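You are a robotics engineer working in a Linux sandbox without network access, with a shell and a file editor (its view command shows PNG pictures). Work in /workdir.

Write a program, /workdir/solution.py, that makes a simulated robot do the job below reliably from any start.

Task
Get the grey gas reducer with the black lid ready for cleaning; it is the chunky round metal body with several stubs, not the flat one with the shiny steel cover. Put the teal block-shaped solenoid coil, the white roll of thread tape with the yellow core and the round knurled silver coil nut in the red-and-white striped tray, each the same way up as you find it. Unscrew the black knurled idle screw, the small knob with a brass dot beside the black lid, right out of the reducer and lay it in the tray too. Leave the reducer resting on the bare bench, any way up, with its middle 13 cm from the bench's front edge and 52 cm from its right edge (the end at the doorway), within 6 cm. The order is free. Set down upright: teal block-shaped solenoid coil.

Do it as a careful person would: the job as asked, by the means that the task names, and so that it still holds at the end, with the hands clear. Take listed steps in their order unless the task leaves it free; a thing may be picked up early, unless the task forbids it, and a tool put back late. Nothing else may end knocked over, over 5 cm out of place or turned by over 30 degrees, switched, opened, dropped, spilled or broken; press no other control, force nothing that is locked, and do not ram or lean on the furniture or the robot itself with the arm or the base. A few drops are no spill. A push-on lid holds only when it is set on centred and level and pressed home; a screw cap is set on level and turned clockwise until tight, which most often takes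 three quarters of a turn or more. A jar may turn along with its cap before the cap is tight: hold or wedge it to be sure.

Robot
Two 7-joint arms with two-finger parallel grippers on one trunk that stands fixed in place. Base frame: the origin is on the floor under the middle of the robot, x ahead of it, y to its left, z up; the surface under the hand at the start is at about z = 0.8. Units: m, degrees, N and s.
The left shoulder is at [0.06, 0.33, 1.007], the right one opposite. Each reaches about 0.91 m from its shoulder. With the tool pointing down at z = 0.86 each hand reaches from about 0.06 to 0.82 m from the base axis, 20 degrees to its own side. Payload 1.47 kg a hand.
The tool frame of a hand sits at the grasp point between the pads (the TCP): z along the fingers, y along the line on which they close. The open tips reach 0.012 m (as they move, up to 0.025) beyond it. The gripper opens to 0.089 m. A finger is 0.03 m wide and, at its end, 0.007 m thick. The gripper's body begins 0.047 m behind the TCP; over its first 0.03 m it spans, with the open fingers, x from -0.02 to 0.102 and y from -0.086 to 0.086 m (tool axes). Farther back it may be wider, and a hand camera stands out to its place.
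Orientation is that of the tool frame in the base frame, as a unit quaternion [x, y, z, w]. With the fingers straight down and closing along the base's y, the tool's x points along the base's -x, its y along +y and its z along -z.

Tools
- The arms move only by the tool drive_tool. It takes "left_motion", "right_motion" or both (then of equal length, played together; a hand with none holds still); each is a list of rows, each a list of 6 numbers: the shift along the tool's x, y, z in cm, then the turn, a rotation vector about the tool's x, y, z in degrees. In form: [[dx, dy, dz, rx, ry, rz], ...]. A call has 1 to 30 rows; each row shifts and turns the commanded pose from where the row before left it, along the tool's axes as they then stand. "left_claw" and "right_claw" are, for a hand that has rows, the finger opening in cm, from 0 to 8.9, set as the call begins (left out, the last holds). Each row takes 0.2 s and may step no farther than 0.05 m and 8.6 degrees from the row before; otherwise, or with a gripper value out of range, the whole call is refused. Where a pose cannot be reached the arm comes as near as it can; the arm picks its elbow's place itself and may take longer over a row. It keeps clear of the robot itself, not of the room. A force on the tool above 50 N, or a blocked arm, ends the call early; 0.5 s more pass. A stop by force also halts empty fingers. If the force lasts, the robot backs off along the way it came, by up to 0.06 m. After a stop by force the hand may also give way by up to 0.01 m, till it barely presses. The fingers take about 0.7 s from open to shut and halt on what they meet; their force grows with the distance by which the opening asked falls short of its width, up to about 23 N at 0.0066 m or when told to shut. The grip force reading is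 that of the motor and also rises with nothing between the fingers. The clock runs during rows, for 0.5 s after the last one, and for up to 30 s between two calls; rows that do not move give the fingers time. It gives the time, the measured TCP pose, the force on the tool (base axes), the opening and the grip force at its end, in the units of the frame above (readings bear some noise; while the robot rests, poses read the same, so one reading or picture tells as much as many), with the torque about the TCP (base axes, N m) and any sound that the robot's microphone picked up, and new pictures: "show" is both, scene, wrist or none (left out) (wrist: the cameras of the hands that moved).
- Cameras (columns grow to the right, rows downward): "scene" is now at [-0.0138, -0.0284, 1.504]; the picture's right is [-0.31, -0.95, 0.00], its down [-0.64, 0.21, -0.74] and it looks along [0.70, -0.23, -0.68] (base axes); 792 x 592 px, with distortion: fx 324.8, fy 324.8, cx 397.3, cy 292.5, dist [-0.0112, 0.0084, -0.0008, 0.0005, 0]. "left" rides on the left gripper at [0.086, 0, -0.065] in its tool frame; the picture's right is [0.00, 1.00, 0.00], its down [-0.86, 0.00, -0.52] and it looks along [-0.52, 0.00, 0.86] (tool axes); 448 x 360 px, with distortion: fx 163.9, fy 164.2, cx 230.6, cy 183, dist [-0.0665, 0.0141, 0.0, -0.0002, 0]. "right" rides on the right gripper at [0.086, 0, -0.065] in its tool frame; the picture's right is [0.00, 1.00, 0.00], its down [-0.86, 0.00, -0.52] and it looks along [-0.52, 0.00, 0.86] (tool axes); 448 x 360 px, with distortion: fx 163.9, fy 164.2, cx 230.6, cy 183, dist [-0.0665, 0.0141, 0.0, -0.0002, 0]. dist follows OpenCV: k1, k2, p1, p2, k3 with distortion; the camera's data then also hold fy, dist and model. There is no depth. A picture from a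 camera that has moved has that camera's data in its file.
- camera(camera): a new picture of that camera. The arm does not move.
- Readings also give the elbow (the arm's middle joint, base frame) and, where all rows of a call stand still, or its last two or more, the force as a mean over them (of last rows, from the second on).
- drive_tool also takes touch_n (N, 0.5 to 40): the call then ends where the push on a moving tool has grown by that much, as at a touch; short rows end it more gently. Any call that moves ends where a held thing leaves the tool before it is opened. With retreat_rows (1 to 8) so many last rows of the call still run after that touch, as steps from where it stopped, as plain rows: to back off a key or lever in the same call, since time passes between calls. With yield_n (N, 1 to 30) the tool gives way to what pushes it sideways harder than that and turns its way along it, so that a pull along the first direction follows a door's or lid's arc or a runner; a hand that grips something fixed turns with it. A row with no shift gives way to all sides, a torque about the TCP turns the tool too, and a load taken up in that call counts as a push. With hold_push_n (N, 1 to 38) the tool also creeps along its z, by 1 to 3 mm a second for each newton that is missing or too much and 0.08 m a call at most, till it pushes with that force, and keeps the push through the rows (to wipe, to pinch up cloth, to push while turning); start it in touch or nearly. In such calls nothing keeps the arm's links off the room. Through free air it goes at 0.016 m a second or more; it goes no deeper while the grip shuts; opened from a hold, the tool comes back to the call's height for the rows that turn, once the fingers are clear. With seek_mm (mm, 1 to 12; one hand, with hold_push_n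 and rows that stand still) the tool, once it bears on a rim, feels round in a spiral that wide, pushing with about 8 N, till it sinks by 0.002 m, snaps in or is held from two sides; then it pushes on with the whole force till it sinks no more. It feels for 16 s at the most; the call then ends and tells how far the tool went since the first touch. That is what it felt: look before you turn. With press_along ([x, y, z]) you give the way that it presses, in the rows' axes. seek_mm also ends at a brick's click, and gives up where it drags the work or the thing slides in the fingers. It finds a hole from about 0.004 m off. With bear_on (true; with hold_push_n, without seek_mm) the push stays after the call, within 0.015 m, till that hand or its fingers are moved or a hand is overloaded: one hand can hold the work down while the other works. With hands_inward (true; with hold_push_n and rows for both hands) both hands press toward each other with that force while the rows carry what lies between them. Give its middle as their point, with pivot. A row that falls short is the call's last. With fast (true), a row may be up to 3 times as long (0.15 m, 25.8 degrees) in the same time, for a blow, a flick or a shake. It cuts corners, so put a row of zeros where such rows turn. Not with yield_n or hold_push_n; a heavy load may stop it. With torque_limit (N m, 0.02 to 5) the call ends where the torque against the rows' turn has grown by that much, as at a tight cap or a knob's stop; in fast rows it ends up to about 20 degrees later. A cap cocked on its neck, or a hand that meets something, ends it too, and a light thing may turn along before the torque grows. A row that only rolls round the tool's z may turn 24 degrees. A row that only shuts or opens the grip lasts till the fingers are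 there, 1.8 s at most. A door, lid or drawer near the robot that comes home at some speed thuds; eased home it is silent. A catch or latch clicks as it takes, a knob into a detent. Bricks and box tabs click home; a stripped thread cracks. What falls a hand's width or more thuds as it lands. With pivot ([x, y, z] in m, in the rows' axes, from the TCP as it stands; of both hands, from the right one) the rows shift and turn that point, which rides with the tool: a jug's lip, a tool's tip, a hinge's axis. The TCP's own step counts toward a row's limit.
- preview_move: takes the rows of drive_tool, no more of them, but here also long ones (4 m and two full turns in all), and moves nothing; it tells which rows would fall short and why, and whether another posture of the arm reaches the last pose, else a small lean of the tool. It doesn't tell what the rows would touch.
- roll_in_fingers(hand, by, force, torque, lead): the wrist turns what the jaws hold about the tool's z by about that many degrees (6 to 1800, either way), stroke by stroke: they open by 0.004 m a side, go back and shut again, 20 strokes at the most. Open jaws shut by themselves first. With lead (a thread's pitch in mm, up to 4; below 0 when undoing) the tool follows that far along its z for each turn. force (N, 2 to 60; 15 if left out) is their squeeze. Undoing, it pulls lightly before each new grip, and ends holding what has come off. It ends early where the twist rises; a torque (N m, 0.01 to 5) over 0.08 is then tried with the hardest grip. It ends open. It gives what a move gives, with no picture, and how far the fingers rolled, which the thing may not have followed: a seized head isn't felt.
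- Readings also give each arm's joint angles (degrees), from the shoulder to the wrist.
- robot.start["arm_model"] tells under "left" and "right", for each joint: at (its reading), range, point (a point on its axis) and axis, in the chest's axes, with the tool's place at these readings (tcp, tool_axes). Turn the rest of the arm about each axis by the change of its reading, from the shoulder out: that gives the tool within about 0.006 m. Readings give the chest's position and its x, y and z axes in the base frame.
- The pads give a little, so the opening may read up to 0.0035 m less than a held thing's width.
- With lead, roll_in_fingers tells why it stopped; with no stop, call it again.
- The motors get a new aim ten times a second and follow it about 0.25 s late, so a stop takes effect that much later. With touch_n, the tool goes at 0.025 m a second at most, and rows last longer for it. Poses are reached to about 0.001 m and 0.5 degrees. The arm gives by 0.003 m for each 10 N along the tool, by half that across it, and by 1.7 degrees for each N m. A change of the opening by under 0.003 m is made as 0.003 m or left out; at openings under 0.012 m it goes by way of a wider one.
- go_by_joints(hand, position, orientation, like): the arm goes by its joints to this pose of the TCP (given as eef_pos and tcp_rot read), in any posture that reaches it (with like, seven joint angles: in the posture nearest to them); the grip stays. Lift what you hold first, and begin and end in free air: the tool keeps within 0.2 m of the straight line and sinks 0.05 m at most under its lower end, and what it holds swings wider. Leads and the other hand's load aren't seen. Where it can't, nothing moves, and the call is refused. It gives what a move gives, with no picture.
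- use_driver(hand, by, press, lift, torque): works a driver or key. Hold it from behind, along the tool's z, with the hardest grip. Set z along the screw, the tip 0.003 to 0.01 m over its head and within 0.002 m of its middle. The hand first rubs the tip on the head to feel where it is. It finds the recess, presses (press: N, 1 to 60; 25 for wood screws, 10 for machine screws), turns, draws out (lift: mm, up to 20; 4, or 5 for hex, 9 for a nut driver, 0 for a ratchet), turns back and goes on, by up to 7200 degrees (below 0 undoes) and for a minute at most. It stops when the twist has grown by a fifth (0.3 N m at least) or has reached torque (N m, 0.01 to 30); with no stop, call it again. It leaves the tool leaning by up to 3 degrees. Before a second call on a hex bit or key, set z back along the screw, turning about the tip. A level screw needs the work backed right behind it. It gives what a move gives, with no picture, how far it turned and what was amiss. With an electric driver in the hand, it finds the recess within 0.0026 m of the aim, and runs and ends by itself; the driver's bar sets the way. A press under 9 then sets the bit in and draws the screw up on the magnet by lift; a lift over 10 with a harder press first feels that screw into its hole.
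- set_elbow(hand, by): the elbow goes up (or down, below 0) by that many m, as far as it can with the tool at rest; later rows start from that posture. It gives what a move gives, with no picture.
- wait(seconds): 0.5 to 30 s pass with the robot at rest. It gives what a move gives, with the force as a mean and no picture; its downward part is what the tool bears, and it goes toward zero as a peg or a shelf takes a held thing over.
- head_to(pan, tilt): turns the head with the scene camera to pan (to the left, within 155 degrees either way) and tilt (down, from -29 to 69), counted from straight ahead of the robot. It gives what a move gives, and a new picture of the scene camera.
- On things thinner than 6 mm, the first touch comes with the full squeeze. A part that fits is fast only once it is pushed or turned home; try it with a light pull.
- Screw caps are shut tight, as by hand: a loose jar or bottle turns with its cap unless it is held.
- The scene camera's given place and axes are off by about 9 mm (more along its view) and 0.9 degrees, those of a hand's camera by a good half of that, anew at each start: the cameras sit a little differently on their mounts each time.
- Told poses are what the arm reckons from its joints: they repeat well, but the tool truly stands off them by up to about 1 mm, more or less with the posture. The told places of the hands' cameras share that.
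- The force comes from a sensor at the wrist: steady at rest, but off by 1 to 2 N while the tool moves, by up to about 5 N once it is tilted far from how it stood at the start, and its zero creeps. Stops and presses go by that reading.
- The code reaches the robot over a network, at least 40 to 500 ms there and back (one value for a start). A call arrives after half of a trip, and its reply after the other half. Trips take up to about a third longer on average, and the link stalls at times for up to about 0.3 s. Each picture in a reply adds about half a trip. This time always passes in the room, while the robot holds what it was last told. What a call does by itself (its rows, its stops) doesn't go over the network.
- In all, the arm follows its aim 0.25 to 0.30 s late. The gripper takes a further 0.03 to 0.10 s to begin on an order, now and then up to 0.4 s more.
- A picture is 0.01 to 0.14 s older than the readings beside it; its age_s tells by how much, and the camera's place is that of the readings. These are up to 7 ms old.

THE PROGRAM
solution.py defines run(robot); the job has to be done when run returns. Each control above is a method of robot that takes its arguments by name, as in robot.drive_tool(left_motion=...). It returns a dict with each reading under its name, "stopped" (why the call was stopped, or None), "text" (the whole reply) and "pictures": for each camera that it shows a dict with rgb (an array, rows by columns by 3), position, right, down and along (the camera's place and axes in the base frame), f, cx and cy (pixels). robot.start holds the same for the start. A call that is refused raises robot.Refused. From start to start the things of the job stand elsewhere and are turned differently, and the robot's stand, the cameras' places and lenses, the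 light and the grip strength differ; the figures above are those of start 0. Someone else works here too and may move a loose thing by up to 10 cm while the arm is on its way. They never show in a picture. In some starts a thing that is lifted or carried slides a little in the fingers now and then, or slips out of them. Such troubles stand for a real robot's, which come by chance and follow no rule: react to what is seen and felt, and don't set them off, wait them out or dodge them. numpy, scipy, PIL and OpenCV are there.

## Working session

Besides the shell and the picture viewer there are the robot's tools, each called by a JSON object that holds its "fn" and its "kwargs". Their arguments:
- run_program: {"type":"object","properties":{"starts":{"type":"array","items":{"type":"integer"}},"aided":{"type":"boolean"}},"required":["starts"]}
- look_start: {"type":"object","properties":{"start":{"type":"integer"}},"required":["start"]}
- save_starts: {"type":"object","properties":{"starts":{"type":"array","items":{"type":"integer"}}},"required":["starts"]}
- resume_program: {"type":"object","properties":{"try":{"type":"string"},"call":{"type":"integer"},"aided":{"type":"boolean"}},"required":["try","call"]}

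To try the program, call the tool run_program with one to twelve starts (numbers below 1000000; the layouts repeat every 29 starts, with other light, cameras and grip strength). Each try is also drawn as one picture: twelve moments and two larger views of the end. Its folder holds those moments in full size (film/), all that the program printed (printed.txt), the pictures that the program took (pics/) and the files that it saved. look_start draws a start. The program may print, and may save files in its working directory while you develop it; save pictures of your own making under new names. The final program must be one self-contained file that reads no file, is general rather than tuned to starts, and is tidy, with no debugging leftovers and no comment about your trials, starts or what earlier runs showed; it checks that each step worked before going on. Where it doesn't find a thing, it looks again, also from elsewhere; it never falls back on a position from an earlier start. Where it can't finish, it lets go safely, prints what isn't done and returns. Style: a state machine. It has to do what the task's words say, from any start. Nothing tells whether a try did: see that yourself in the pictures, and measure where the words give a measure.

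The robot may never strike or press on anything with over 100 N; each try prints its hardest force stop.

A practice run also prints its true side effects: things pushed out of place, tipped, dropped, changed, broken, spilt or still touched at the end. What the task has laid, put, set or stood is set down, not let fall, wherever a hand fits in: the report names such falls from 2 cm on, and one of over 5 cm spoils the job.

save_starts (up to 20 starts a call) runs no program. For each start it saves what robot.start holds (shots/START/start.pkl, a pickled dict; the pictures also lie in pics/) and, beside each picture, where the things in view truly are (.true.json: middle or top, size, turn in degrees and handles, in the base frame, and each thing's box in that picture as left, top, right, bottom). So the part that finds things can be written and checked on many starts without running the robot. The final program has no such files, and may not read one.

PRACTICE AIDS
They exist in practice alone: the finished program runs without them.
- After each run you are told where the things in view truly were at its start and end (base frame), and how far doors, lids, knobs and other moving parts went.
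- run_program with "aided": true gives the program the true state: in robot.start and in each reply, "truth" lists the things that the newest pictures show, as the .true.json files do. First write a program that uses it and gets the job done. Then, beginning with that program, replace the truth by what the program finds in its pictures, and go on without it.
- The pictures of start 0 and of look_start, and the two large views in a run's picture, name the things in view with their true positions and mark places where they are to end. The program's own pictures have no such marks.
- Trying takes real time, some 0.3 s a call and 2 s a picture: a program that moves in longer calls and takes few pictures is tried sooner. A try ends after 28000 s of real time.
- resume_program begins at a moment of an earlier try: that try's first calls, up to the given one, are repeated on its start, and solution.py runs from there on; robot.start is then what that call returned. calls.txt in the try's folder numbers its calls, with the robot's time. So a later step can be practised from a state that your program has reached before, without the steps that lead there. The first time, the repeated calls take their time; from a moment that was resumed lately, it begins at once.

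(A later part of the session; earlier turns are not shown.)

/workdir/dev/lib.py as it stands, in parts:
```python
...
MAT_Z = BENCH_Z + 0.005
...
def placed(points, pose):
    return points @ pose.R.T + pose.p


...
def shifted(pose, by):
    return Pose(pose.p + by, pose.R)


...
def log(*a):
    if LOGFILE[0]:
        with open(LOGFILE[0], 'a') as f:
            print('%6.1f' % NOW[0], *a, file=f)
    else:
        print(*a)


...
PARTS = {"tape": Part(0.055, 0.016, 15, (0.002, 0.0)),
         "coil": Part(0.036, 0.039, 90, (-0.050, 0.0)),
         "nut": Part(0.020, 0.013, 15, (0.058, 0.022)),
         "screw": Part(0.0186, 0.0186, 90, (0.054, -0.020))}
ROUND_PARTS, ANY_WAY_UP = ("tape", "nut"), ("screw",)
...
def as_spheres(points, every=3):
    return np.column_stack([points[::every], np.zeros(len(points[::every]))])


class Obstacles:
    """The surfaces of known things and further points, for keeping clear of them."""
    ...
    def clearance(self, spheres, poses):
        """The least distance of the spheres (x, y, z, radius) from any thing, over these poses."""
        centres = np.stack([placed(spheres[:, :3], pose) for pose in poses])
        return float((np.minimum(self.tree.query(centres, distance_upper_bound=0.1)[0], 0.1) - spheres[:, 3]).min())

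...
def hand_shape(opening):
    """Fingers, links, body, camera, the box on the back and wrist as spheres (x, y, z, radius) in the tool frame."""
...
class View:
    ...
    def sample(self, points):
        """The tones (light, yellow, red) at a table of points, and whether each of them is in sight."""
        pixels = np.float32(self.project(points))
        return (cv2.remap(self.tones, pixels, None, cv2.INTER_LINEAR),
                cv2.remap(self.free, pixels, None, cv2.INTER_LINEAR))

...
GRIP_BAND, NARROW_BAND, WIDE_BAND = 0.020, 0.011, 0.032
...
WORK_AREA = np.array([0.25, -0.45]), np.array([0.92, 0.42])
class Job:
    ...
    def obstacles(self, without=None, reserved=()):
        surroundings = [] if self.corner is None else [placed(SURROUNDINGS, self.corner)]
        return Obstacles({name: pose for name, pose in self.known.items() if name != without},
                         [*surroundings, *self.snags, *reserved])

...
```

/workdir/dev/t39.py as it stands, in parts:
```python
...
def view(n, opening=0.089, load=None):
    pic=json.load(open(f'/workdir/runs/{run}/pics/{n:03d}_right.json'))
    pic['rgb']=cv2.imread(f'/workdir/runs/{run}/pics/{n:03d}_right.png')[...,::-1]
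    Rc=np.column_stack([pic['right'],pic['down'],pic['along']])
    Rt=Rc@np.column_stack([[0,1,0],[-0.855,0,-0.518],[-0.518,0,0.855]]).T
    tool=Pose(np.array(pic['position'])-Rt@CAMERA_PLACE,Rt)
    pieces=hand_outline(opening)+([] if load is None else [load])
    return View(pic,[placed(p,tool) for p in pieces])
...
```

```bash
cd /workdir && cat src/20_view.py src/30_match.py src/35_looks.py
```

```text
# ---------------------------------------------------------------- pictures

def hand_outline(opening):
    """The corners of the convex pieces of the gripper that its own camera sees, in the tool frame."""
    half, tip = min(opening, WIDE_OPEN) / 2, fingertip(min(opening, WIDE_OPEN))
    pieces = []
    for side in (-1, 1):
        for corners in (((half - 0.001, tip + 0.001), (half + 0.009, tip + 0.001), (half - 0.002, tip - 0.045),
                         (half + 0.016, tip - 0.045)),
                        ((half - 0.002, tip - 0.039), (half + 0.019, tip - 0.039), (0.008, -0.066),
                         (half + 0.036, -0.066))):
            pieces.append(np.array([(x, side * y, z) for x in (-0.017, 0.017) for y, z in corners]))
    return pieces + [np.array(list(itertools.product((-0.037, 0.037), (-0.07, 0.07), (-0.048, -0.075))))]


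class View:
    """A picture with the camera that took it; hidden lists convex things (as points) that block its sight."""

    def __init__(self, picture, hidden, error=None):
        self.rgb = np.ascontiguousarray(picture["rgb"], np.uint8)
        self.K = np.array([[picture["f"], 0, picture["cx"]],
                           [0, picture.get("fy", picture["f"]), picture["cy"]], [0, 0, 1]], float)
        self.dist = np.array(picture.get("dist", np.zeros(5)), float)
        u, _, vt = np.linalg.svd(np.column_stack([picture["right"], picture["down"], picture["along"]]))
        self.told = Pose(np.array(picture["position"], float), u @ vt)
        red, green, blue = np.moveaxis(cv2.GaussianBlur(np.float32(self.rgb), (0, 0), 0.6) + 8, -1, 0)
        self.tones = np.log(np.dstack([(red + green + blue) / 3, (red + green) / (2 * blue), red / green]))
        self.hidden = hidden
        self.correct(np.zeros(6) if error is None else error)

    def correct(self, error):
        """Applies the camera's mounting error: a shift and a rotation vector in its own axes."""
        self.p, self.R = compose(self.told, Pose(error[:3], Rotation.from_rotvec(error[3:]).as_matrix()))
        self.free = np.zeros(self.rgb.shape[:2], np.float32)
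        self.free[2:-2, 2:-2] = 1
        for points in self.hidden:
            cv2.fillConvexPoly(self.free, cv2.convexHull(self.project(points).astype(np.int32)), 0)

    def sample(self, points):
        """The tones (light, yellow, red) at a table of points, and whether each of them is in sight."""
        pixels = np.float32(self.project(points))
        return (cv2.remap(self.tones, pixels, None, cv2.INTER_LINEAR),
                cv2.remap(self.free, pixels, None, cv2.INTER_LINEAR))

    def project(self, points):
        q = (points - self.p) @ self.R
        depth = np.maximum(q[..., 2], 1e-3)
        x, y = np.clip(q[..., 0] / depth, -3, 3), np.clip(q[..., 1] / depth, -3, 3)
        k1, k2, p1, p2 = self.dist[:4]
        r2 = x * x + y * y
        gain = 1 + k1 * r2 + k2 * r2 * r2
        u = x * gain + 2 * p1 * x * y + p2 * (r2 + 2 * x * x)
        v = y * gain + p1 * (r2 + 2 * y * y) + 2 * p2 * x * y
        return np.stack([u * self.K[0, 0] + self.K[0, 2], v * self.K[1, 1] + self.K[1, 2]], -1)

    def directions(self, pixels):
        """The lines of sight through these pixels, in the camera's axes."""
        flat = cv2.undistortPointsIter(np.asarray(pixels, float).reshape(-1, 1, 2), self.K, self.dist, None, None,
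                                       (cv2.TERM_CRITERIA_COUNT, 20, 0)).reshape(-1, 2)
        return np.column_stack([flat, np.ones(len(flat))])


def matched_directions(views):
    """For each pair of views, the lines of sight to the details that both show."""
    sift, details = cv2.SIFT_create(1200, contrastThreshold=0.012), []
    for view in views:
        grey = cv2.cvtColor(view.rgb, cv2.COLOR_RGB2GRAY)
        grey = np.uint8(255 * np.clip(grey / np.percentile(grey, 99.5), 0, 1) ** 0.6)
        points, descriptors = sift.detectAndCompute(grey, cv2.erode(np.uint8(view.free), np.ones((21, 21))))
        if len(points) >= 10:
            pixels = np.array([point.pt for point in points]) - 0.25  # SIFT's places are a quarter pixel off
            details.append((view.told, view.directions(pixels), descriptors))
    for (a, rays_a, of_a), (b, rays_b, of_b) in itertools.combinations(details, 2):
        pairs = np.array([(best.queryIdx, best.trainIdx) for best, second in cv2.BFMatcher().knnMatch(of_a, of_b, 2)
                          if best.distance < 0.72 * second.distance])
        if len(pairs) and np.linalg.norm(a.p - b.p) > 0.02:
            yield a, b, rays_a[pairs[:, 0]], rays_b[pairs[:, 1]]


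def mounting_error(views):
    """How a hand's camera really sits: the correction that makes the lines of sight to common details meet."""
    matches, scale = list(matched_directions(views)), np.repeat([0.005, 0.01], 3)

    def misses(x):
        mount = Pose(x[:3] * scale[0], Rotation.from_rotvec(x[3:] * scale[3]).as_matrix())
        pixels = [0.3 * x]
        for a, b, rays_a, rays_b in matches:
            a, b = compose(a, mount), compose(b, mount)
            normal_a, normal_b = np.cross(b.p - a.p, rays_a @ a.R.T), np.cross(b.p - a.p, rays_b @ b.R.T)
            slope = np.hypot(*(np.linalg.norm((n @ c.R)[:, :2], axis=1) for n, c in ((normal_b, a), (normal_a, b))))
            pixels.append((normal_a * (rays_b @ b.R.T)).sum(1) / slope * views[0].K[0, 0])
        return np.concatenate(pixels)

    x = np.zeros(6)
    for tolerance in (2.0, 0.6, 0.3):
        x = least_squares(misses, x, loss="cauchy", f_scale=tolerance).x
    log('   calib', (abs(misses(x)) < 0.7).sum(), len(misses(x)), (x * scale * [1000, 1000, 1000, 57.3, 57.3, 57.3]).round(2))  #DEV
    if (abs(misses(x)) < 0.7).sum() < 100:
        raise Setback("too few details were seen twice to calibrate the camera")
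    return x * scale


# ---------------------------------------------------------------- matching edges

# A thing is known by its edges. Each sample of an edge has a point, the direction out of its face, the face's normal,
# the change of tones to expect (as weights), and whether it only shows where the face is on the thing's outline.
Edges = namedtuple("Edges", "points outward facing contrast outline")
LIGHT, YELLOW, RED, LIGHT_OR_DARK = np.eye(4)


def edge_samples(points, outward, facing, contrast, outline):
    count = len(points)
    vectors = (np.broadcast_to(vector, (count, np.shape(vector)[-1])) for vector in (outward, facing, contrast))
    return Edges(np.asarray(points) / 1000, *vectors, np.full(count, outline))


def circle(centre, facing, radius, contrast, count=20, outline=False):
    """The edge of a round face; sizes in mm."""
    axes, angles = frame(facing, Y if abs(facing[0]) > 0.9 else X), np.arange(count) * 2 * np.pi / count
    outward = np.outer(np.cos(angles), axes[:, 0]) + np.outer(np.sin(angles), axes[:, 1])
    return edge_samples(np.array(centre) + radius * outward, outward, facing, contrast, outline)


def line(start, end, outward, facing, contrast, count, outline=False):
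    return edge_samples(np.linspace(start, end, count), outward, facing, contrast, outline)


def rectangle(centre, u, v, contrast, count, outline=False):
    """The edge of the face that spans centre ± u ± v; sizes in mm."""
    centre, facing = np.array(centre, float), unit(np.cross(u, v))
    return joined(*(line(centre + out - 0.8 * along, centre + out + 0.8 * along, unit(out), facing, contrast, count,
                         outline) for out, along in ((u, v), (-u, v), (v, u), (-v, u))))


def joined(*edges):
    return Edges(*(np.concatenate(column) for column in zip(*edges)))


def silhouette(top, foot):
    """The outline of an upright thing, from the edges of its top and of its underside."""
    return joined(top, foot._replace(outward=foot.facing, facing=foot.outward))


def response(change, contrast):
    """How well a change of tones across an edge answers to the expected contrast, from -1 to 1."""
    return np.tanh((change * contrast[..., :3]).sum(-1) + abs(change[..., 0]) * contrast[..., 3])


def evidence(edges, poses, views, spread=0.0):
    """For each pose, how many samples of the edges show in the views, and how many are in sight."""
    turns = np.array([pose.R.T for pose in poses])
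    points = edges.points @ turns + np.array([pose.p for pose in poses])[:, None]
    outward, facing = edges.outward @ turns, edges.facing @ turns
    shown = in_sight = 0.0
    for view in views:
        distance = np.linalg.norm(view.p - points, axis=-1, keepdims=True)
        toward = (view.p - points) / distance
        frontal, sideways = (facing * toward).sum(-1, keepdims=True), (outward * toward).sum(-1, keepdims=True)
        across = (frontal * outward - sideways * facing) / np.hypot(frontal, sideways)
        reach = across * np.maximum(spread, 1.2 * distance / view.K[0, 0])
        (inside, free_inside), (outside, free_outside) = view.sample(points - reach), view.sample(points + reach)
        weight = np.where(edges.outline[:, None], np.clip(0.5 - 8 * sideways, 0, 1) * np.clip(0.5 + 8 * frontal, 0, 1),
                          np.clip(3 * frontal - 0.3, 0, 1))[..., 0] * free_inside * free_outside
        shown = shown + (weight * response(inside - outside, edges.contrast)).sum(1)
        in_sight = in_sight + weight.sum(1)
    return shown, in_sight


def agreement(edges, poses, views, spread=0.0, doubt=0.1):
    """For each pose, how well the edges show in the views: 1 for all of them clearly, 0 for chance. Doubt marks down
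    the poses of which little is in sight."""
    shown, in_sight = evidence(edges, poses, views, spread)
    return shown / (in_sight + doubt * len(edges.points))


def refine(edges, pose, views, freedom, spread=0.0):
    """Climbs to the best agreement nearby. freedom names what may change: x, y, z, and a, b, c for turns about them."""
    size = np.sqrt(((edges.points - edges.points.mean(0)) ** 2).sum(1).mean())
    pivot = edges.points.mean(0)
    axes = np.eye(6)[["xyzabc".index(letter) for letter in freedom]]
    pairs = [a + sign * b for a, b in itertools.combinations(axes, 2) for sign in (-1, 1)]
    moves = np.vstack([axes, *pairs])
    moves = np.vstack([np.zeros(6), moves, -moves])
    step = max(spread, 0.001)
    for _ in range(60):
        turned = Rotation.from_rotvec(moves[:, 3:] * step / size).as_matrix() @ pose.R
        poses = [Pose(pose.p + step * move[:3] + (pose.R - R) @ pivot, R) for move, R in zip(moves, turned)]
        scores = agreement(edges, poses, views, spread)
        best = int(np.argmax(scores))
        pose = poses[best]
        if best == 0:
            step /= 2
            if step < max(spread / 3, 0.00012):
                break
    return pose, float(scores[best])


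def scan(edges, views, low, high, height, spread, count=10):
    """The best few places between the corners low and high for edges that lie flat at this height."""
    cell = 0.7 * spread
    margin = int(abs(edges.points[:, :2]).max() / cell) + 3
    xs, ys = (np.arange(a - margin * cell, b + margin * cell, cell) for a, b in zip(low, high))
    grid = np.stack([*np.meshgrid(xs, ys, indexing="ij"), np.full((len(xs), len(ys)), height)], -1)
    samples = [view.sample(grid) for view in views]
    seen = sum(free for _, free in samples)
    tones = sum(tones * free[..., None] for tones, free in samples) / np.maximum(seen, 1e-3)[..., None]
    tones[seen < 0.9] = np.nan

    def window(offset):
        i, j = margin + np.round(offset[:2] / cell).astype(int)
        return tones[i:i + len(xs) - 2 * margin, j:j + len(ys) - 2 * margin]

    score = sum(np.nan_to_num(response(window(point - spread * out) - window(point + spread * out), contrast))
                for point, out, contrast in zip(edges.points, edges.outward, np.float32(edges.contrast)))
    peaks = np.argwhere((score == ndimage.maximum_filter(score, 7)) & (score > 0.15 * len(edges.points)))
    peaks = peaks[np.argsort(-score[tuple(peaks.T)])[:count]] + margin
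    return [np.array([xs[i], ys[j], height]) for i, j in peaks]



# ---------------------------------------------------------------- finding the things

# A look of a thing: its edges; a mark on it, and the flat blob as which the mark shows from above; how roughly
# (m) the blob is looked for; the attitudes that the thing may lie in and the step (degrees) in which they are turned;
# what a fit may change; the least agreement that counts as seen.
Look = namedtuple("Look", "edges mark blob spread attitudes step freedom least")
UPRIGHT = [np.eye(3)]


def blob(radius, contrast):
    return circle((0, 0, 0), Z, radius, contrast)


def dark_cylinder(radius, half):
    return silhouette(*(circle(half * end, end, radius, -3 * LIGHT, 24, outline=True) for end in (Z, -Z)))


def rim(centre, facing, radius, contrast, count):
    """The edge of a cylinder's end, from whichever side it is on the outline."""
    edge = circle(centre, facing, radius, contrast, count, outline=True)
    return silhouette(edge, edge)


def flanks(start, end, radius, facing, contrast, count):
    """The long edges of a cylinder round the x axis, as seen from the facing side."""
    return joined(*(line(start * X + radius * side, end * X + radius * side, side, facing, contrast, count)
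                    for side in (np.cross(facing, X), np.cross(X, facing))))


def tape_look():
    edges = joined(circle(8 * Z, Z, 18.5, 3 * YELLOW, 32), circle(8 * Z, Z, 13.3, -2 * LIGHT, 12),
                   circle(8 * Z, Z, 28, 2 * LIGHT, 24, outline=True))
    return Look(edges, 0.008 * Z, blob(18, 3 * YELLOW), 0.004, UPRIGHT + [turn_about(X, 35)], 30, "xyzab", 0.5)


def coil_looks():
    """Upright with all its details, or tipped over and known by its box alone."""
    x, y, z = 19.4 * X, 17.6 * Y, 18.6 * Z
    faces = [rectangle(sign * centre, sign * u, v, -3 * RED, 4, outline=True)
             for centre, u, v in ((z, x, y), (x, y, z), (y, z, x)) for sign in (-1, 1)]
    terminals = [line(root + side * half, root + side * half + 7 * X, side * unit(half), sign * facing,
                      2 * (LIGHT + YELLOW + RED), 3)
                 for root in np.array([(22.5, -8, 10), (22.5, 8, 10)]) for facing, half in ((Y, 1.5 * Z), (Z, 3.1 * Y))
                 for side in (-1, 1) for sign in (-1, 1)]
    bores = [circle(19.8 * end, end, 5.3, -2 * LIGHT, 16) for end in (Z, -Z)]
    edges = joined(circle(20 * Z, Z, 12, 3 * RED, 24), *bores, *faces, *terminals)
    tipped = [turn_about(X, 90), turn_about(Y, 69)]
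    return [Look(edges, 0.02 * Z, blob(12, 3 * RED), 0.003, UPRIGHT, 10, "xyzabc", 0.42),
            Look(joined(*faces), np.zeros(3), blob(21, -2 * RED), 0.006, tipped, 15, "xyzabc", 0.45)]


def nut_looks():
    """Light on a dark ground, where the middle circle speaks against a spanner's ring, or dark in the tray."""
    top = 6.5 * Z
    hole = circle(top, Z, 3.7, -3 * LIGHT)
    light = joined(hole, circle(top, Z, 7.2, 1.5 * LIGHT, 10), circle(top, Z, 11, 3 * LIGHT, 24))
    dark = joined(hole, dark_cylinder(11, 6.5))
    return [Look(light, top / 1000, light, 0.002, UPRIGHT, 360, "xyz", 0.5),
            Look(dark, top / 1000, joined(hole, blob(12, -3 * LIGHT)), 0.002, UPRIGHT, 360, "xyz", 0.45)]


def screw_looks():
    """Lying, or standing on its knob, which may be lighter or darker than the ground."""
    knob, brass, shaft = 3 * (LIGHT_OR_DARK - YELLOW), 3 * YELLOW + 0.5 * LIGHT, blob(4, 4 * YELLOW)
    ends = joined(rim(-7 * X, -X, 9.3, knob, 12), rim(7 * X, X, 9.3, knob, 12), rim(25 * X, X, 4, brass, 10))
    lying = joined(ends, flanks(-6, 6, 9.8, Z, knob, 5), flanks(13, 24, 4.3, Z, brass, 8))
    on_end = joined(ends, *(flanks(13, 24, 4.3, side, brass, 12) for side in (Y, Z, -Y, -Z)))
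    return [Look(lying, 0.0183 * X, shaft, 0.003, UPRIGHT, 15, "xyzc", 0.48),
            Look(on_end, 0.0183 * X, shaft, 0.003, [turn_about(Y, -90)], 360, "xyz", 0.48)]


def tray_look():
    edges = silhouette(rectangle(21 * Z, 99 * X, 55.6 * Y, 1.5 * (LIGHT + RED), 24, outline=True),
                       rectangle(0 * Z, -96 * X, 53 * Y, 1.5 * (LIGHT + RED), 24, outline=True))
    return Look(edges, 0.01 * Z, blob(80, LIGHT), 0.032, UPRIGHT, 10, "xyzc", 0.46)


def reducer_look():
    plug = np.array([71.5, -61.4, 20.8])
    bores = [joined(circle(centre, Z, inner, -2 * LIGHT, 12), circle(centre, Z, outer, 2 * LIGHT, 12, outline=True))
             for centre, inner, outer in (((41.1, -22.1, 93.9), 3.8, 8.0), ((-32.3, -22.3, 94.9), 3.4, 7.7),
                                          ((3.8, -21.5, 68.0), 7.9, 14.4))]
    bolts = [circle(centre, -Y, 3.7, 2 * LIGHT, 6)
             for centre in ((75.6, -54.4, -18.4), (40.4, -53.9, 44.9), (-31.9, -54.0, 45.6))]
    edges = joined(*bores, *bolts, circle(plug, -Y, 8, 2 * YELLOW + LIGHT))
    rolled = [turn_about(Y, roll) @ REDUCER_STANCE.R for roll in range(-32, 33, 4)]  # a pin may stand on something
    return Look(edges, plug / 1000, blob(7, 2 * YELLOW + LIGHT), 0.003, rolled, 3, "xyzabc", 0.43)


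LOOKS = {"tray": [tray_look()], "reducer": [reducer_look()], "tape": [tape_look()], "coil": coil_looks(),
         "nut": nut_looks(), "screw": screw_looks()}
KNOB, TRAY = dark_cylinder(9.0, 6.5), LOOKS["tray"][0].edges
BENCH_END = line(0 * X, 300 * X, -Y, Z, -LIGHT, 40)


def settled(name, pose):
    """The pose without a slight lean that is only noise, and not sunk into the bench."""
    if tilt_of(pose.R) < 12:
        yaw = azimuth_of(pose.R[:, 0])
        pose = Pose(pose.p, rz(yaw % 180 if name == "tray" else yaw))
    return pose if name == "reducer" else shifted(pose, max(BENCH_Z - foot_of(name, pose), 0.0) * Z)


def is_plausible(name, pose, others):
    """Whether a thing at this pose rests on something, with its middle in no other solid thing."""
    return -0.008 < foot_of(name, pose) - BENCH_Z < 0.03 and all(
        np.linalg.norm(placed(SURFACES[other], place) - pose.p, axis=1).min() > 0.009
        for other, place in others.items() if name != other and "tray" not in (name, other))


def best_fit(name, starts, views, others):
    """Fits the starts (look, pose, spread); of those that are plausible and show well enough, the one of which most
    shows."""
    best, most = None, 0.0
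    notes = []  #DEV
    for look, pose, spread in starts:
        freedom = [way for way in look.freedom if len(views) > 1 or way in "xyc"]  # one view tells no height
        while spread > 0.0015:
            pose, spread = refine(look.edges, pose, views, freedom, spread)[0], spread / 2.5
        pose, score = refine(look.edges, pose, views, freedom)
        shown = evidence(look.edges, [pose], views)[0][0]
        notes.append((is_plausible(name, pose, others), score, shown, pose))  #DEV
        if (score > look.least and shown > max(most, 0.1 * min(len(views), 3) * len(look.edges.points))
                and is_plausible(name, pose, others)):
            best, most = pose, shown
    dev_seen(name, best, notes, len(views))  #DEV
    return None if best is None else settled(name, best)


def track(name, pose, views, others, strictness):
    """Where a thing is if it is still about at this pose, else None."""
    looks = [look._replace(least=strictness * look.least) for look in LOOKS[name]
             if any(abs(tilt_of(attitude) - tilt_of(pose.R)) < 45 for attitude in look.attitudes)]
    return best_fit(name, [(look, pose, 0.003) for look in looks], views, others)


def search(name, views, low, high, others):
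    """Where a thing is between the corners low and high, or None."""
    starts = []
    for look in LOOKS[name]:
        guesses = []
        for attitude in look.attitudes:
            height = placed(look.mark, standing(name, attitude, (BENCH_Z + 0.003) * Z))[2]
            turns = [rz(yaw) @ attitude for yaw in range(0, 360, look.step)]
            for mark in scan(look.blob, views, low, high, height, look.spread):
                poses = [Pose(mark - R @ look.mark, R) for R in turns]
                scores = agreement(look.edges, poses, views, look.spread, doubt=0.7)
                peaks = np.flatnonzero(scores >= np.maximum(np.roll(scores, 1), np.roll(scores, -1)))
                guesses += [(scores[peak], poses[peak]) for peak in peaks]
        guesses.sort(key=lambda guess: -guess[0])
        starts += [(look, pose, look.spread) for _, pose in guesses[:6 + 2 * len(look.attitudes)]]
    found = best_fit(name, starts, views, others)
    if name == "coil" and found is not None and not is_upright(found):  # the details tell which way round the box is
        twins = [Pose(found.p, found.R @ turn) for turn in Rotation.create_group("O").as_matrix()]
        return best_fit(name, [(LOOKS[name][0], twin, 0.002) for twin in twins], views, others)
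    return found


def is_missing(edges, pose, view, spread):
    """Whether the view has this pose well in sight and the edges are not there, give or take the spread."""
    (shown,), (in_sight,) = evidence(edges, [pose], [view], spread)
    log('   shows %.2f of %.0f' % (shown / max(in_sight, 1), in_sight))  #DEV
    return in_sight > 0.15 * len(edges.points) and shown < 0.37 * in_sight


def find_corner(views, low, high):
    """The bench's front right corner, with x along its right edge, or None. That edge is dark against the floor; the
    front edge is the line square to it across which the tones change most, whichever way."""
    fits = [refine(BENCH_END, Pose(point, np.eye(3)), views, "yc", 0.005)
            for point in scan(BENCH_END, views, low, high, BENCH_Z, 0.008)]
    end, score = max(fits, key=lambda fit: fit[1], default=(None, 0.0))
    if score < 0.3:
        return None
    inward = end.R[:, 0]
    corners = end.p + np.outer(np.arange(low[0], high[0], 0.002) - end.p[0], inward)
    lines = corners[:, None] + np.outer(np.arange(0.01, 0.6, 0.004), end.R[:, 1])
    shown = in_sight = 0.0
    for view in views:
        (inside, free_inside), (outside, free_outside) = (view.sample(lines + by * inward) for by in (0.005, -0.005))
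        change = ndimage.uniform_filter1d((inside - outside) * (free_inside * free_outside)[..., None], 15, axis=1)
        shown = shown + np.tanh(np.linalg.norm(change * (2, 8, 8), axis=-1)).sum(1)
        in_sight = in_sight + (free_inside * free_outside).sum(1)
    scores = shown / (in_sight + lines.shape[1])
    log('   corner', corners[np.argmax(scores)].round(3), round(azimuth_of(inward), 1), round(score, 2), scores.max().round(2))  #DEV
    return Pose(corners[np.argmax(scores)], end.R) if scores.max() > 0.5 else None
```

View /workdir/start0/pics/000_scene.png

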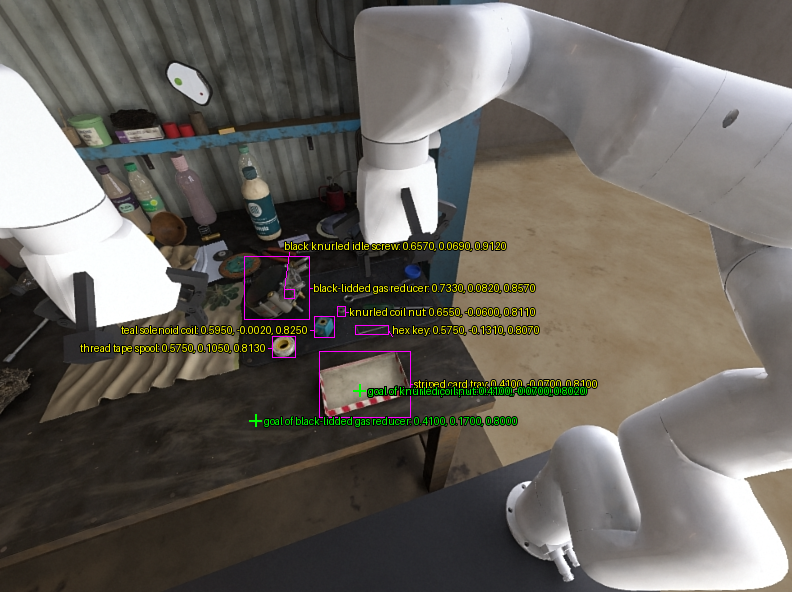

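```bash
cd /workdir && cat src/10_arm.py | sed -n 1,277p; ls dev old | head -120; ls runs | tail -3
```

```text
# ---------------------------------------------------------------- the arms

CAMERA_PLACE = np.array([0.086, 0.0, -0.065])
CAMERA_AXIS = unit([-0.518, 0.0, 0.855])
PAST_THE_LOAD = unit([-0.27, 0.0, 0.96])  # a line of sight that a held part does not block
WIDE_OPEN = 0.089


def fingertip(opening):
    """How far the tips reach beyond the TCP: the fingers swing forward as they shut."""
    return np.sqrt(0.055 ** 2 - (opening / 2 - 0.009) ** 2) - 0.030


def hand_shape(opening):
    """Fingers, links, body, camera, the box on the back and wrist as spheres (x, y, z, radius) in the tool frame."""
    half, tip = min(opening, WIDE_OPEN) / 2, fingertip(min(opening, WIDE_OPEN))
    spheres = [(x, side * (half + r), z, r) for x in (-0.011, 0.0, 0.011) for side in (-1, 1)
               for z, r in ((tip - 0.004, 0.004), (tip - 0.014, 0.005), (tip - 0.026, 0.007), (tip - 0.040, 0.009))]
    spheres += [(0.0, side * (half + y), tip - back, 0.011) for side in (-1, 1)
                for y, back in ((0.007, 0.057), (0.024, 0.069))]
    spheres += [(0.0, y, -0.067, 0.020) for y in np.linspace(-1, 1, 7) * (half + 0.026)]
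    spheres += [(x, y, -0.062, 0.015) for x in (0.035, 0.06, 0.087) for y in (-0.012, 0.012)]
    spheres += [(0.095, 0.0, -0.088, 0.021), (0.062, 0.0, -0.111, 0.014)]
    spheres += [(x, y, -0.087, 0.012) for x in (-0.032, 0.032) for y in np.linspace(-0.05, 0.05, 6)]
    spheres += [(-0.048, y, z, 0.015) for y in (-0.007, 0.007) for z in (-0.096, -0.115)]
    spheres += [(0.0, y, -0.125, 0.045) for y in (-0.025, 0.025)]
    spheres += [(0.0, 0.0, z, 0.048) for z in (-0.17, -0.21, -0.25)]
    return np.array(spheres)


def looking_at(target, eye, heading, sight=CAMERA_AXIS):
    """The tool pose whose camera is at eye and has the target on this line of sight."""
    R = frame(np.asarray(target) - eye, level(heading)) @ frame(sight, level(0)).T
    return Pose(np.asarray(eye) - R @ CAMERA_PLACE, R)


class Link:
    """The robot together with its newest readings."""

    def __init__(self, robot):
        self.robot = robot
        self.reading = robot.start

    def call(self, control, **arguments):
        try:
            self.reading = getattr(self.robot, control)(**arguments)
        except self.robot.Refused as refusal:
            raise Setback(f"{control} was refused: {refusal}") from refusal
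        dev_reply(self.reading)  #DEV
        return self.reading

    @property
    def has_dropped(self):
        return "left the tool" in (self.reading.get("stopped") or "")


class Arm:
    """One arm: its kinematics, its moves and its camera."""

    def __init__(self, link, name):
        self.link, self.name = link, name
        self.side = 1 if name == "left" else -1
        start = link.robot.start
        model = start["arm_model"][name]
        axes, chest = np.array(start["chest axes"]).T, np.array(start["chest position"])
        self.zero = np.array(model["at"], float)
        self.limits = np.array(model["range"], float)
        self.points = np.array(model["point"]) @ axes.T + chest
        self.axes = unit(np.array(model["axis"]) @ axes.T)
        self.tool = Pose(axes @ model["tcp"] + chest, axes @ np.array(model["tool_axes"]).T)
        self.shoulder = self.points[0]
        self.ready = Pose(self.shoulder + 0.45 * level(-25 * self.side) + 0.06 * Z, downward(-25 * self.side))
        self.rest = Pose(self.shoulder + 0.45 * level(35 * self.side) + 0.09 * Z, downward(35 * self.side))
        self.camera_error = None

    # readings

    def read(self, key):
        return np.array(self.link.reading[f"{self.name}_{key}"], float)

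    @property
    def pose(self):
        return Pose(self.read("eef_pos"), Rotation.from_quat(self.read("tcp_rot")).as_matrix())

    @property
    def joints(self):
        return self.read("joint angles")

    @property
    def opening(self):
        return float(self.read("opening"))

    @property
    def force(self):
        return self.read("mean force" if f"{self.name}_mean force" in self.link.reading else "force")

    def look(self, load=None):
        """A new picture of the hand's camera; load is the surface of a held thing, in the tool frame."""
        picture = self.link.robot.camera(camera=self.name)["pictures"][self.name]
        pieces = hand_outline(self.opening) + ([] if load is None else [load])
        return View(picture, [placed(piece, self.pose) for piece in pieces], self.camera_error)

    # kinematics

    def forward(self, joints):
        R, shift, points, axes = np.eye(3), np.zeros(3), [], []
        for axis, point, angle in zip(self.axes, self.points, joints - self.zero):
            points.append(R @ point + shift)
            axes.append(R @ axis)
            turn = turn_about(axis, angle)
            shift = shift + R @ (point - turn @ point)
            R = R @ turn
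        return Pose(R @ self.tool.p + shift, R @ self.tool.R), np.array(points), np.array(axes)

    def inverse(self, pose, joints, rounds=30):
        """Joint angles near the given ones that reach the pose clear of all limits, or None."""
        low, high = self.limits[:, 0] + 5, self.limits[:, 1] - 5
        low[3], high[3] = 33, 168  # the elbow neither stretched nor folded shut
        for _ in range(rounds):
            now, points, axes = self.forward(joints)
            error = np.concatenate([pose.p - now.p, 0.25 * np.radians(rotation_vector(pose.R @ now.R.T))])
            if np.linalg.norm(error) < 5e-4:
                return joints
            jacobian = np.vstack([np.cross(axes, now.p - points).T, 0.25 * axes.T])
            for _ in range(3):
                step = np.degrees(jacobian.T @ np.linalg.solve(jacobian @ jacobian.T + 2e-4 * np.eye(6), error))
                blocked = ((joints <= low) & (step < 0)) | ((joints >= high) & (step > 0))
                if not blocked.any():
                    break
                jacobian[:, blocked] = 0
            joints = np.clip(joints + step * min(1, 20 / max(abs(step).max(), 1e-9)), low, high)
        return None

    def bearing(self, pose):
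        """The azimuth of the wrist as seen from the shoulder."""
        return azimuth_of(backed(pose, 0.25).p - self.shoulder)

    def posture(self, pose, needed=False):
        """An elbow-up posture for the pose, or None. The wrist bends upward only for a pose that is needed."""
        bearing = self.bearing(pose)
        roll = np.clip(wrap(8 + self.side * (heading_of(pose.R) - bearing)), -160, 160)
        joints = self.inverse(pose, np.array([-self.side * bearing, 20, 0, 105, 0, 60, roll]))
        return None if joints is None or joints[5] < (-70 if needed else -20) or abs(joints[2]) > 100 else joints

    def winding(self, pose, joints):
        """The heading of the pose, counted on through full turns as the last joint is."""
        expected = self.bearing(pose) + self.side * (joints[6] - 8)
        return expected + wrap(heading_of(pose.R) - expected)

    def follows(self, poses, joints):
        """The posture after following these poses from the given one, or None if one is out of reach."""
        for pose in poses:
            if joints is not None:
                joints = self.inverse(pose, joints, rounds=15)
        return joints

    # moves

    def rows(self, rows, opening=None, **options):
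        """Plays rows; returns why they were stopped, or None."""
        options[f"{self.name}_motion"] = rows
        if opening is not None:
            options[f"{self.name}_claw"] = round(100 * min(opening, WIDE_OPEN), 2)
        return self.link.call("drive_tool", **options)["stopped"]

    def play(self, poses, opening=None, **options):
        """Goes through the poses, one a row; returns why it was stopped, or None."""
        (p, R), rows = self.pose, []
        for pose in poses:
            shift = np.round(100 * R.T @ (pose.p - p), 2)
            turn = np.round(rotation_vector(R.T @ pose.R), 2)
            rows.append([*shift.tolist(), *turn.tolist()])
            p, R = p + R @ shift / 100, R @ Rotation.from_rotvec(turn, degrees=True).as_matrix()
        for first in range(0, len(rows), 30):
            stopped = self.rows(rows[first:first + 30], opening, **options)
            if stopped:
                return stopped
        return None

    def go(self, goal, step=0.04, turn=7.0, yaw=None, opening=None):
        """A straight move through free air."""
        self.arrive(between(self.pose, goal, step, turn, yaw), opening)

    def arrive(self, poses, opening=None, slack=0.008):
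        stopped = self.play(poses, opening)
        distance, angle = gap(self.pose, poses[-1])
        log('   go', self.name, poses[-1].p.round(3), 'err %.1f mm %.1f deg' % (distance * 1000, angle), self.joints.round().astype(int), stopped or (self.link.reading['text'][:300] if distance > 0.006 else '')) if stopped or distance > 0.002 or angle > 1 else None  #DEV
        if stopped or distance > slack or angle > 4:
            raise Setback(stopped or f"the {self.name} hand fell short of its aim")

    def feel(self, goal, force=2.5):
        """Creeps toward the goal; returns whether something was touched on the way."""
        return bool(self.play(between(self.pose, goal, 0.003, 2.0), touch_n=force))

    def grip(self, opening):
        self.rows([STILL] * 5, opening)
        return self.opening

    def within_reach(self, pose):
        """The pose, drawn in toward the shoulder as far as it takes to reach it."""
        inward = -level(azimuth_of(pose.p - self.shoulder))
        drawn = (shifted(pose, distance * inward) for distance in np.arange(0.0, 0.3, 0.04))
        return next((near for near in drawn if self.posture(near) is not None), pose)

    def route(self, goal, obstacles, shape):
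        """The lowest way to the goal that the arm can follow with room to spare round the hand."""
        here, joints = self.pose, self.posture(goal, needed=True)
        if joints is None:
            raise NoWay(f"the {self.name} hand cannot reach its aim")
        yaw = self.winding(goal, joints) - self.winding(here, self.joints)
        wanted = min(0.035, obstacles.clearance(shape, [here, goal]) - 0.002)
        ways = []
        for rise in (None, 0.0, 0.04, 0.08, 0.13, 0.19):
            if rise is None:
                way = between(here, goal, 0.035, 7.0, yaw)
            else:
                height = max(here.p[2], goal.p[2]) + rise
                leave, reach = (self.within_reach(at_height(pose, height)) for pose in (here, goal))
                way = (between(here, leave, 0.03, 7.0) + [leave] + between(leave, reach, 0.035, 7.0, yaw)
                       + [reach] + between(reach, goal, 0.03, 7.0))
            ways.append((obstacles.clearance(shape, way), way))
            if ways[-1][0] >= wanted and self.follows(way[1::2], self.joints) is not None:
                return way
        for room, way in sorted(ways, key=lambda option: -option[0]):
            if room > 0.004 and self.follows(way[1::2], self.joints) is not None:
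                return way
        raise NoWay(f"the {self.name} hand has no free way to its aim")

    def travel(self, goal, obstacles, opening=None, load=None):
        """Goes to a pose in free air, round the things that are known; load is the surface of a held thing."""
        shape = hand_shape(max(self.opening, opening or 0.0))
        if load is not None:
            return self.arrive(self.route(goal, obstacles, np.vstack([shape, as_spheres(load)])))
        if self.is_wound():
            self.unwind(obstacles)
        try:
            way = self.route(goal, obstacles, shape)
        except NoWay:
            if self.posture(goal, needed=True) is None:
                raise
            self.unwind(obstacles)
            way = self.route(goal, obstacles, shape)
        return self.arrive(way, opening)

    def jump(self, goal):
        """Goes by the joints from one pose high above the bench to another, ending with the elbow up."""
        joints = self.posture(goal)
        if joints is None:
            raise NoWay(f"the {self.name} hand cannot reach its aim")
        stopped = self.link.call("go_by_joints", hand=self.name, position=goal.p.tolist(), like=joints.tolist(),
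                                 orientation=Rotation.from_matrix(goal.R).as_quat().tolist())["stopped"]
        log('   jump', self.joints.round(), joints.round(), gap(self.pose, goal)) if abs(self.joints - joints).max() > 25 or gap(self.pose, goal)[0] > 0.003 else None  #DEV
        if stopped:
            raise Setback(stopped)

    def is_wound(self):
        """Whether the shoulder has wound itself toward its limits, or the wrist has flipped over."""
        joints = self.joints
        return abs(joints[[0, 2, 4]]).max() > 100 or joints[5] < -10

    def unwind(self, obstacles):
        """Takes the empty hand up and back, and from there to the ready posture."""
        log('   unwind', self.joints.round())  #DEV
        try:
            way = self.route(self.ready, obstacles, hand_shape(self.opening))
        except NoWay:
            log('   unwind by rising')  #DEV
            way = between(self.pose, self.within_reach(at_height(self.pose, self.ready.p[2])), 0.03, 7.0)
        self.play(way)
        if self.pose.p[2] < self.ready.p[2] - 0.06:
            raise Setback(f"the {self.name} hand did not get clear of the bench")
        self.jump(self.ready)

    def park(self, obstacles):
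        if gap(self.pose, self.rest)[0] > 0.02:
            self.travel(self.rest, obstacles)
dev:
aid.py
allm.py
base.py
build.py
c9.pkl
cam.py
data.py
devhead.py
e1.py
e2.py
e20.py
e21.py
e22.py
e23.py
e24.py
e25.py
e26.py
e27.py
e28.py
e29.py
e3.py
e30.py
e31.py
e32.py
e33.py
e34.py
e35.py
e36.py
e4.py
e5.py
e6.py
e7.py
e8.py
endm.py
f.sh
kin.py
lib.py
lib_old.py
logs.py
looks0.py
m.png
m1.png
m2.png
m3.png
model.py
mont.py
probe.txt
sd.py
seq.py
sub.py
t1.py
t10.py
t11.py
t12.py
t13.py
t14.out
t14.py
t15.py
t16.out
t16.py
t17.py
t18.out
t18.py
t19.py
t2.py
t20.py
t21.py
t22.py
t23.py
t24.py
t25.py
t26.py
t27.py
t28.py
t29.py
t3.py
t30.py
t31.py
t32.py
t33.py
t34.py
t35.py
t36.py
t37.py
t38.out
t38.py
t39.py
t4.py
t40.py
t41.out
t41.py
t42.py
t43.py
t44.py
t45.py
t46.py
t47.py
t48.py
t49.py
t5.py
t50.py
t51.py
t52.py
t53.py
t54.py
t55.py
t56.py
t57.py
t58.py
t59.py
t6.py
t60.py
t61.py
t62.py
t63.py
t64.py
t7.py
t8.py
t9.py
074_start158
075_start158
076_start150
```

```bash
cd /workdir && cat dev/seq.py; ls runs | grep -E '^0(6[5-9]|7[0-3])' | tr '\n' ' '; grep -l "left the tool" runs/0[4-7]*/log.txt 2>/dev/null | while read f; do echo $f $(grep -B8 "SETBACK.*left the tool" $f | grep -E '^\S*\s*CARRY|CARRY' | tr '\n' ' '); done | tail -60
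```

```text
import sys, re
# compact call sequence of a try: runs of drive_tool collapsed
for r in sys.argv[1:]:
    out, n = [], 0
    for l in open(f'runs/{r}/calls.txt'):
        p = l.split()
        if len(p) < 4 or not p[0].isdigit(): continue
        if p[3] == 'drive_tool': n += 1; continue
        if n: out.append(str(n)); n = 0
        out.append({'camera': 'c', 'go_by_joints': 'J'}.get(p[3], p[3]))
    print(r, ' '.join(out + [str(n)]).replace('J c ', 'Jc'))
065_start134 065_start135 065_start136 065_start137 065_start138 065_start139 065_start140 065_start141 065_start142 065_start143 065_start144 065_start145 066_start146 066_start147 066_start148 066_start149 066_start150 066_start151 066_start152 066_start153 066_start154 066_start155 066_start156 066_start157 067_start143 068_start149 069_start150 070_start152 071_start141 072_start158 072_start159 072_start160 072_start161 072_start162 073_start22 runs/047_start12/log.txt
runs/047_start14/log.txt
runs/047_start17/log.txt
runs/047_start20/log.txt 60.1 CARRY coil
runs/047_start23/log.txt
runs/047_start3/log.txt
runs/047_start5/log.txt
runs/047_start8/log.txt 282.4 CARRY tape
runs/048_start200/log.txt 526.5 CARRY screw
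runs/052_start207/log.txt 120.4 CARRY nut 659.4 CARRY screw
runs/053_start204/log.txt 63.6 CARRY tape
runs/053_start207/log.txt 96.7 CARRY coil 138.1 CARRY coil
runs/053_start209/log.txt 605.7 CARRY screw
runs/054_start200/log.txt
runs/054_start201/log.txt
runs/054_start202/log.txt
runs/054_start203/log.txt
runs/054_start204/log.txt
runs/054_start205/log.txt
runs/054_start206/log.txt
runs/054_start207/log.txt
runs/054_start208/log.txt
runs/054_start209/log.txt 60.1 CARRY tape 120.1 CARRY coil
runs/054_start210/log.txt
runs/054_start211/log.txt
runs/055_start200/log.txt 60.4 CARRY tape
runs/063_start200/log.txt
runs/063_start201/log.txt
runs/063_start202/log.txt
runs/063_start203/log.txt
runs/063_start204/log.txt
runs/063_start205/log.txt
runs/063_start206/log.txt
runs/063_start207/log.txt
runs/063_start208/log.txt
runs/063_start209/log.txt
runs/063_start210/log.txt
runs/063_start211/log.txt
runs/064_start219/log.txt 631.7 CARRY reducer
runs/064_start221/log.txt 102.4 CARRY coil
```

```bash
cd /workdir && cat dev/devhead.py; cat dev/build.py
```

```text
import pickle as _pickle
import sys as _sys
TRUTH = {}
NOW = [0.0]
LAST = [None]
LOGFILE = [None]
NAMES = {'teal solenoid coil': 'coil', 'thread tape spool': 'tape', 'knurled coil nut': 'nut', 'striped card tray': 'tray',
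         'black-lidded gas reducer': 'reducer', 'black knurled idle screw': 'screw'}
np.set_printoptions(suppress=True, linewidth=200)


def log(*a):
    if LOGFILE[0]:
        with open(LOGFILE[0], 'a') as f:
            print('%6.1f' % NOW[0], *a, file=f)
    else:
        print(*a)


def dev_reply(r):
    NOW[0] = r.get('time_s', NOW[0])
    if 'time_s' in r:
        LAST[0] = r
    if r.get('sound'):
        log('SOUND', r['sound'])
    for t in r.get('truth', []) or []:
        if 'centre' in t and 'yaw' in t and 'bolt' not in t['name']:
            n = NAMES.get(t['name'], t['name'])
            old = TRUTH.get(n)
            if old is not None and not (n in ('screw', 'reducer') and np.linalg.norm(np.subtract(old['centre'], t['centre'])) < 0.006) and (np.linalg.norm(np.subtract(old['centre'], t['centre'])) > 0.004 or abs(wrap(old['yaw'] - t['yaw'])) > 5 or abs(old['tilt'] - t['tilt']) > 4):
                log('   ~', n, old['centre'], old['yaw'], old['tilt'], '->', t['centre'], t['yaw'], t['tilt'])
            TRUTH[n] = t


class Spy:
    def __init__(self, robot, quiet=False):
        self._r = robot
        self.n = 0
        LOGFILE[0] = None if quiet else 'log.txt'
        dev_reply(robot.start)

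    def __getattr__(self, k):
        return getattr(self._r, k)

    def camera(self, **k):
        r = self._r.camera(**k)
        self.n += 1
        dev_reply(r)
        f, chain, job = _sys._getframe(1), [], None
        while f is not None and f.f_code.co_name != 'run':
            chain.append(f.f_code.co_name)
            f = f.f_back
        job = f.f_locals.get('self') if f is not None else None
        h = k['camera']
        rec = dict(cam=h, chain=chain, task=getattr(job, 'task', None), time=NOW[0], truth=dict(TRUTH),
                   seen=[NAMES.get(t['name'], t['name']) for t in r.get('truth', []) or []],
                   pic={a: b for a, b in r['pictures'][h].items()}, reading={a: b for a, b in LAST[0].items() if a.startswith(h)})
        rec['pic']['rgb'] = None
        rec['png'] = cv2.imencode('.png', np.ascontiguousarray(r['pictures'][h]['rgb']))[1].tobytes()
        with open('views.pkl', 'ab') as out:
            _pickle.dump(rec, out)
        return r



def tpose(name, t):
    c = np.array(t['centre'], float)
    if name == 'tray':
        return Pose(np.append(c[:2], 0.8), rz(wrap(t['yaw'] - 90, 180) + 90))
    if name == 'reducer':
        return Pose(c, rz(t['yaw']) @ turn_about((1, 0, 0), -t['tilt']))
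    if name == 'coil' and t['tilt'] < 10:
        yaw = t['yaw'] - 90
        c[2] = np.mean(t['foot_top_z'])
        return Pose(c - 0.0055 * level(yaw), rz(yaw))
    if name in ('tape', 'nut'):
        c[2] = np.mean(t['foot_top_z'])
    return Pose(c, np.eye(3))


def versus(name, pose):
    t = TRUTH.get(name)
    if t is None:
        return 'at %s yaw %.0f tilt %.0f' % (pose.p.round(3), azimuth_of(pose.R[:, 0]), tilt_of(pose.R))
    T = tpose(name, t)
    p = placed(0.009 * X, pose) if name == 'screw' else pose.p
    e = (p - T.p) * 1000
    return '%serr %s yaw %.1f tilt %.0f/%d' % ('BAD ' if np.linalg.norm(e) > 4.5 else '', e.round(1), 0 if name in ('tape', 'nut', 'screw') else wrap(azimuth_of(pose.R[:, 0]) - azimuth_of(T.R[:, 0])), tilt_of(pose.R), t['tilt'])


def dev_seen(name, best, notes, n):
    rival = max([q for q in notes if q[0] and (best is None or np.linalg.norm(q[3].p - best.p) > 0.012)], key=lambda q: q[1], default=None)
    rival = 'rival %.2f/%.0f at %s' % (rival[1], rival[2], rival[3].p.round(3)) if rival else ''
    if best is None:
        log('   missed', name, n, 'views', rival, 'truth', TRUTH.get(name, {}).get('centre'))
    else:
        q = next(q for q in notes if q[3] is best)
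        log('   saw', name, n, 'views %.2f/%.0f' % (q[1], q[2]), versus(name, best), rival)


def dev_carry(job, way):
    pass
import sys,glob,re
final='final' in sys.argv
extra=[a for a in sys.argv[1:] if a.endswith('.py')]
parts=sorted(glob.glob('/workdir/src/*.py'))
txt=''
for i,f in enumerate(parts):
    txt+=open(f).read()
    if i==0 and not final: txt+=open('/workdir/dev/devhead.py').read()
for f in extra: txt+='\n\n'+open(f).read()
if final:
    txt='\n'.join(l for l in txt.split('\n') if not l.rstrip().endswith('#DEV'))
    txt=re.sub(r'\n+(# -{20})',r'\n\n\n\1',txt)
    txt=txt.rstrip()+'\n'
out='/workdir/dev/lib.py' if 'lib' in sys.argv else '/workdir/solution.py'
open(out,'w').write(txt); compile(txt,out,'exec'); print(out,txt.count('\n'),'lines')
```

```bash
cd /workdir && python3 - <<'EOF'
import sys
sys.path.insert(0,'dev'); from sub import sub
sub('30', '''def scan(edges, views, low, high, height, spread, count=10):
    """The best few places between the corners low and high for edges that lie flat at this height."""
    cell = 0.7 * spread
    margin = int(abs(edges.points[:, :2]).max() / cell) + 3
    xs, ys = (np.arange(a - margin * cell, b + margin * cell, cell) for a, b in zip(low, high))
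    grid = np.stack([*np.meshgrid(xs, ys, indexing="ij"), np.full((len(xs), len(ys)), height)], -1)
    samples = [view.sample(grid) for view in views]
    seen = sum(free for _, free in samples)
    tones = sum(tones * free[..., None] for tones, free in samples) / np.maximum(seen, 1e-3)[..., None]
    tones[seen < 0.9] = np.nan
''', '''def from_above(views, xs, ys, height):
    """A level grid of points and their mean tones in the views, NaN where they are out of sight."""
    grid = np.stack([*np.meshgrid(xs, ys, indexing="ij"), np.full((len(xs), len(ys)), height)], -1)
    samples = [view.sample(grid) for view in views]
    seen = sum(free for _, free in samples)
    tones = sum(tones * free[..., None] for tones, free in samples) / np.maximum(seen, 1e-3)[..., None]
    tones[seen < 0.9] = np.nan
    return grid, tones


def scan(edges, views, low, high, height, spread, count=10):
    """The best few places between the corners low and high for edges that lie flat at this height."""
    cell = 0.7 * spread
    margin = int(abs(edges.points[:, :2]).max() / cell) + 3
    xs, ys = (np.arange(a - margin * cell, b + margin * cell, cell) for a, b in zip(low, high))
    grid, tones = from_above(views, xs, ys, height)
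''')
sub('30', '''    return [np.array([xs[i], ys[j], height]) for i, j in peaks]''', '''    return grid[tuple(peaks.T)]''')
sub('35', '''def find_corner(views, low, high):''', '''def find_clutter(views, low, high, known):
    """Points on whatever else stands out from the bench by its colour, such as a tool's handle."""
    grid, tones = from_above(views, *(np.arange(a, b, 0.004) for a, b in zip(low, high)), MAT_Z + 0.015)
    spots = grid[np.nan_to_num(abs(tones[..., 2] - np.nanmedian(tones[..., 2]))) > 0.25]
    return spots[Obstacles(known).tree.query(spots)[0] > 0.02]


def find_corner(views, low, high):''')
sub('05', '''ROUND_PARTS, ANY_WAY_UP = ("tape", "nut"), ("screw",)''', '''ROUND_PARTS, ANY_WAY_UP, APT_TO_TUMBLE = ("tape", "nut"), ("screw",), ("coil", "nut")''')
sub('40', '''def plan_carry(arm, start''', '''def lowered(way, hold, obstacles):
    """The way, let down wherever there is room, till the part could just slide clear of the fingers."""
    shape = np.vstack([hand_shape(hold.width), as_spheres(hold.load)])
    foot = MAT_Z + min(PARTS[hold.name].height, GRIP_BAND) + 0.002
    low = [shifted(pose, min(foot - placed(hold.load, pose)[:, 2].min(), 0) * Z) for pose in way]
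    free = ndimage.binary_erosion([obstacles.clearance(shape, [pose]) > 0.012 for pose in low], border_value=1)
    return [low_pose if is_free else pose for pose, low_pose, is_free in zip(way[:-1], low, free)] + way[-1:]


def plan_carry(arm, start''')
sub('50', '''        self.snags = []  # where the fingers met something unknown
''', '''        self.snags = []  # where the fingers met something unknown
        self.clutter = []  # where other things were seen to lie
''')
sub('50', '''        if self.corner is None and "tray" in self.known:
''', '''        self.clutter = [find_clutter(views, *WORK_AREA, self.known)]
        if self.corner is None and "tray" in self.known:
''')
sub('50', '''        self.release, way = plan
''', '''        self.release, way = plan
        if hold.name in APT_TO_TUMBLE:
            way = lowered(way, hold, self.obstacles(reserved=self.clutter))
        log('   feet', np.array([1000 * (placed(hold.load, pose)[:, 2].min() - MAT_Z) for pose in way]).round().astype(int))  #DEV
''')
EOF
python3 dev/build.py
```

```text
/workdir/solution.py 1742 lines
```

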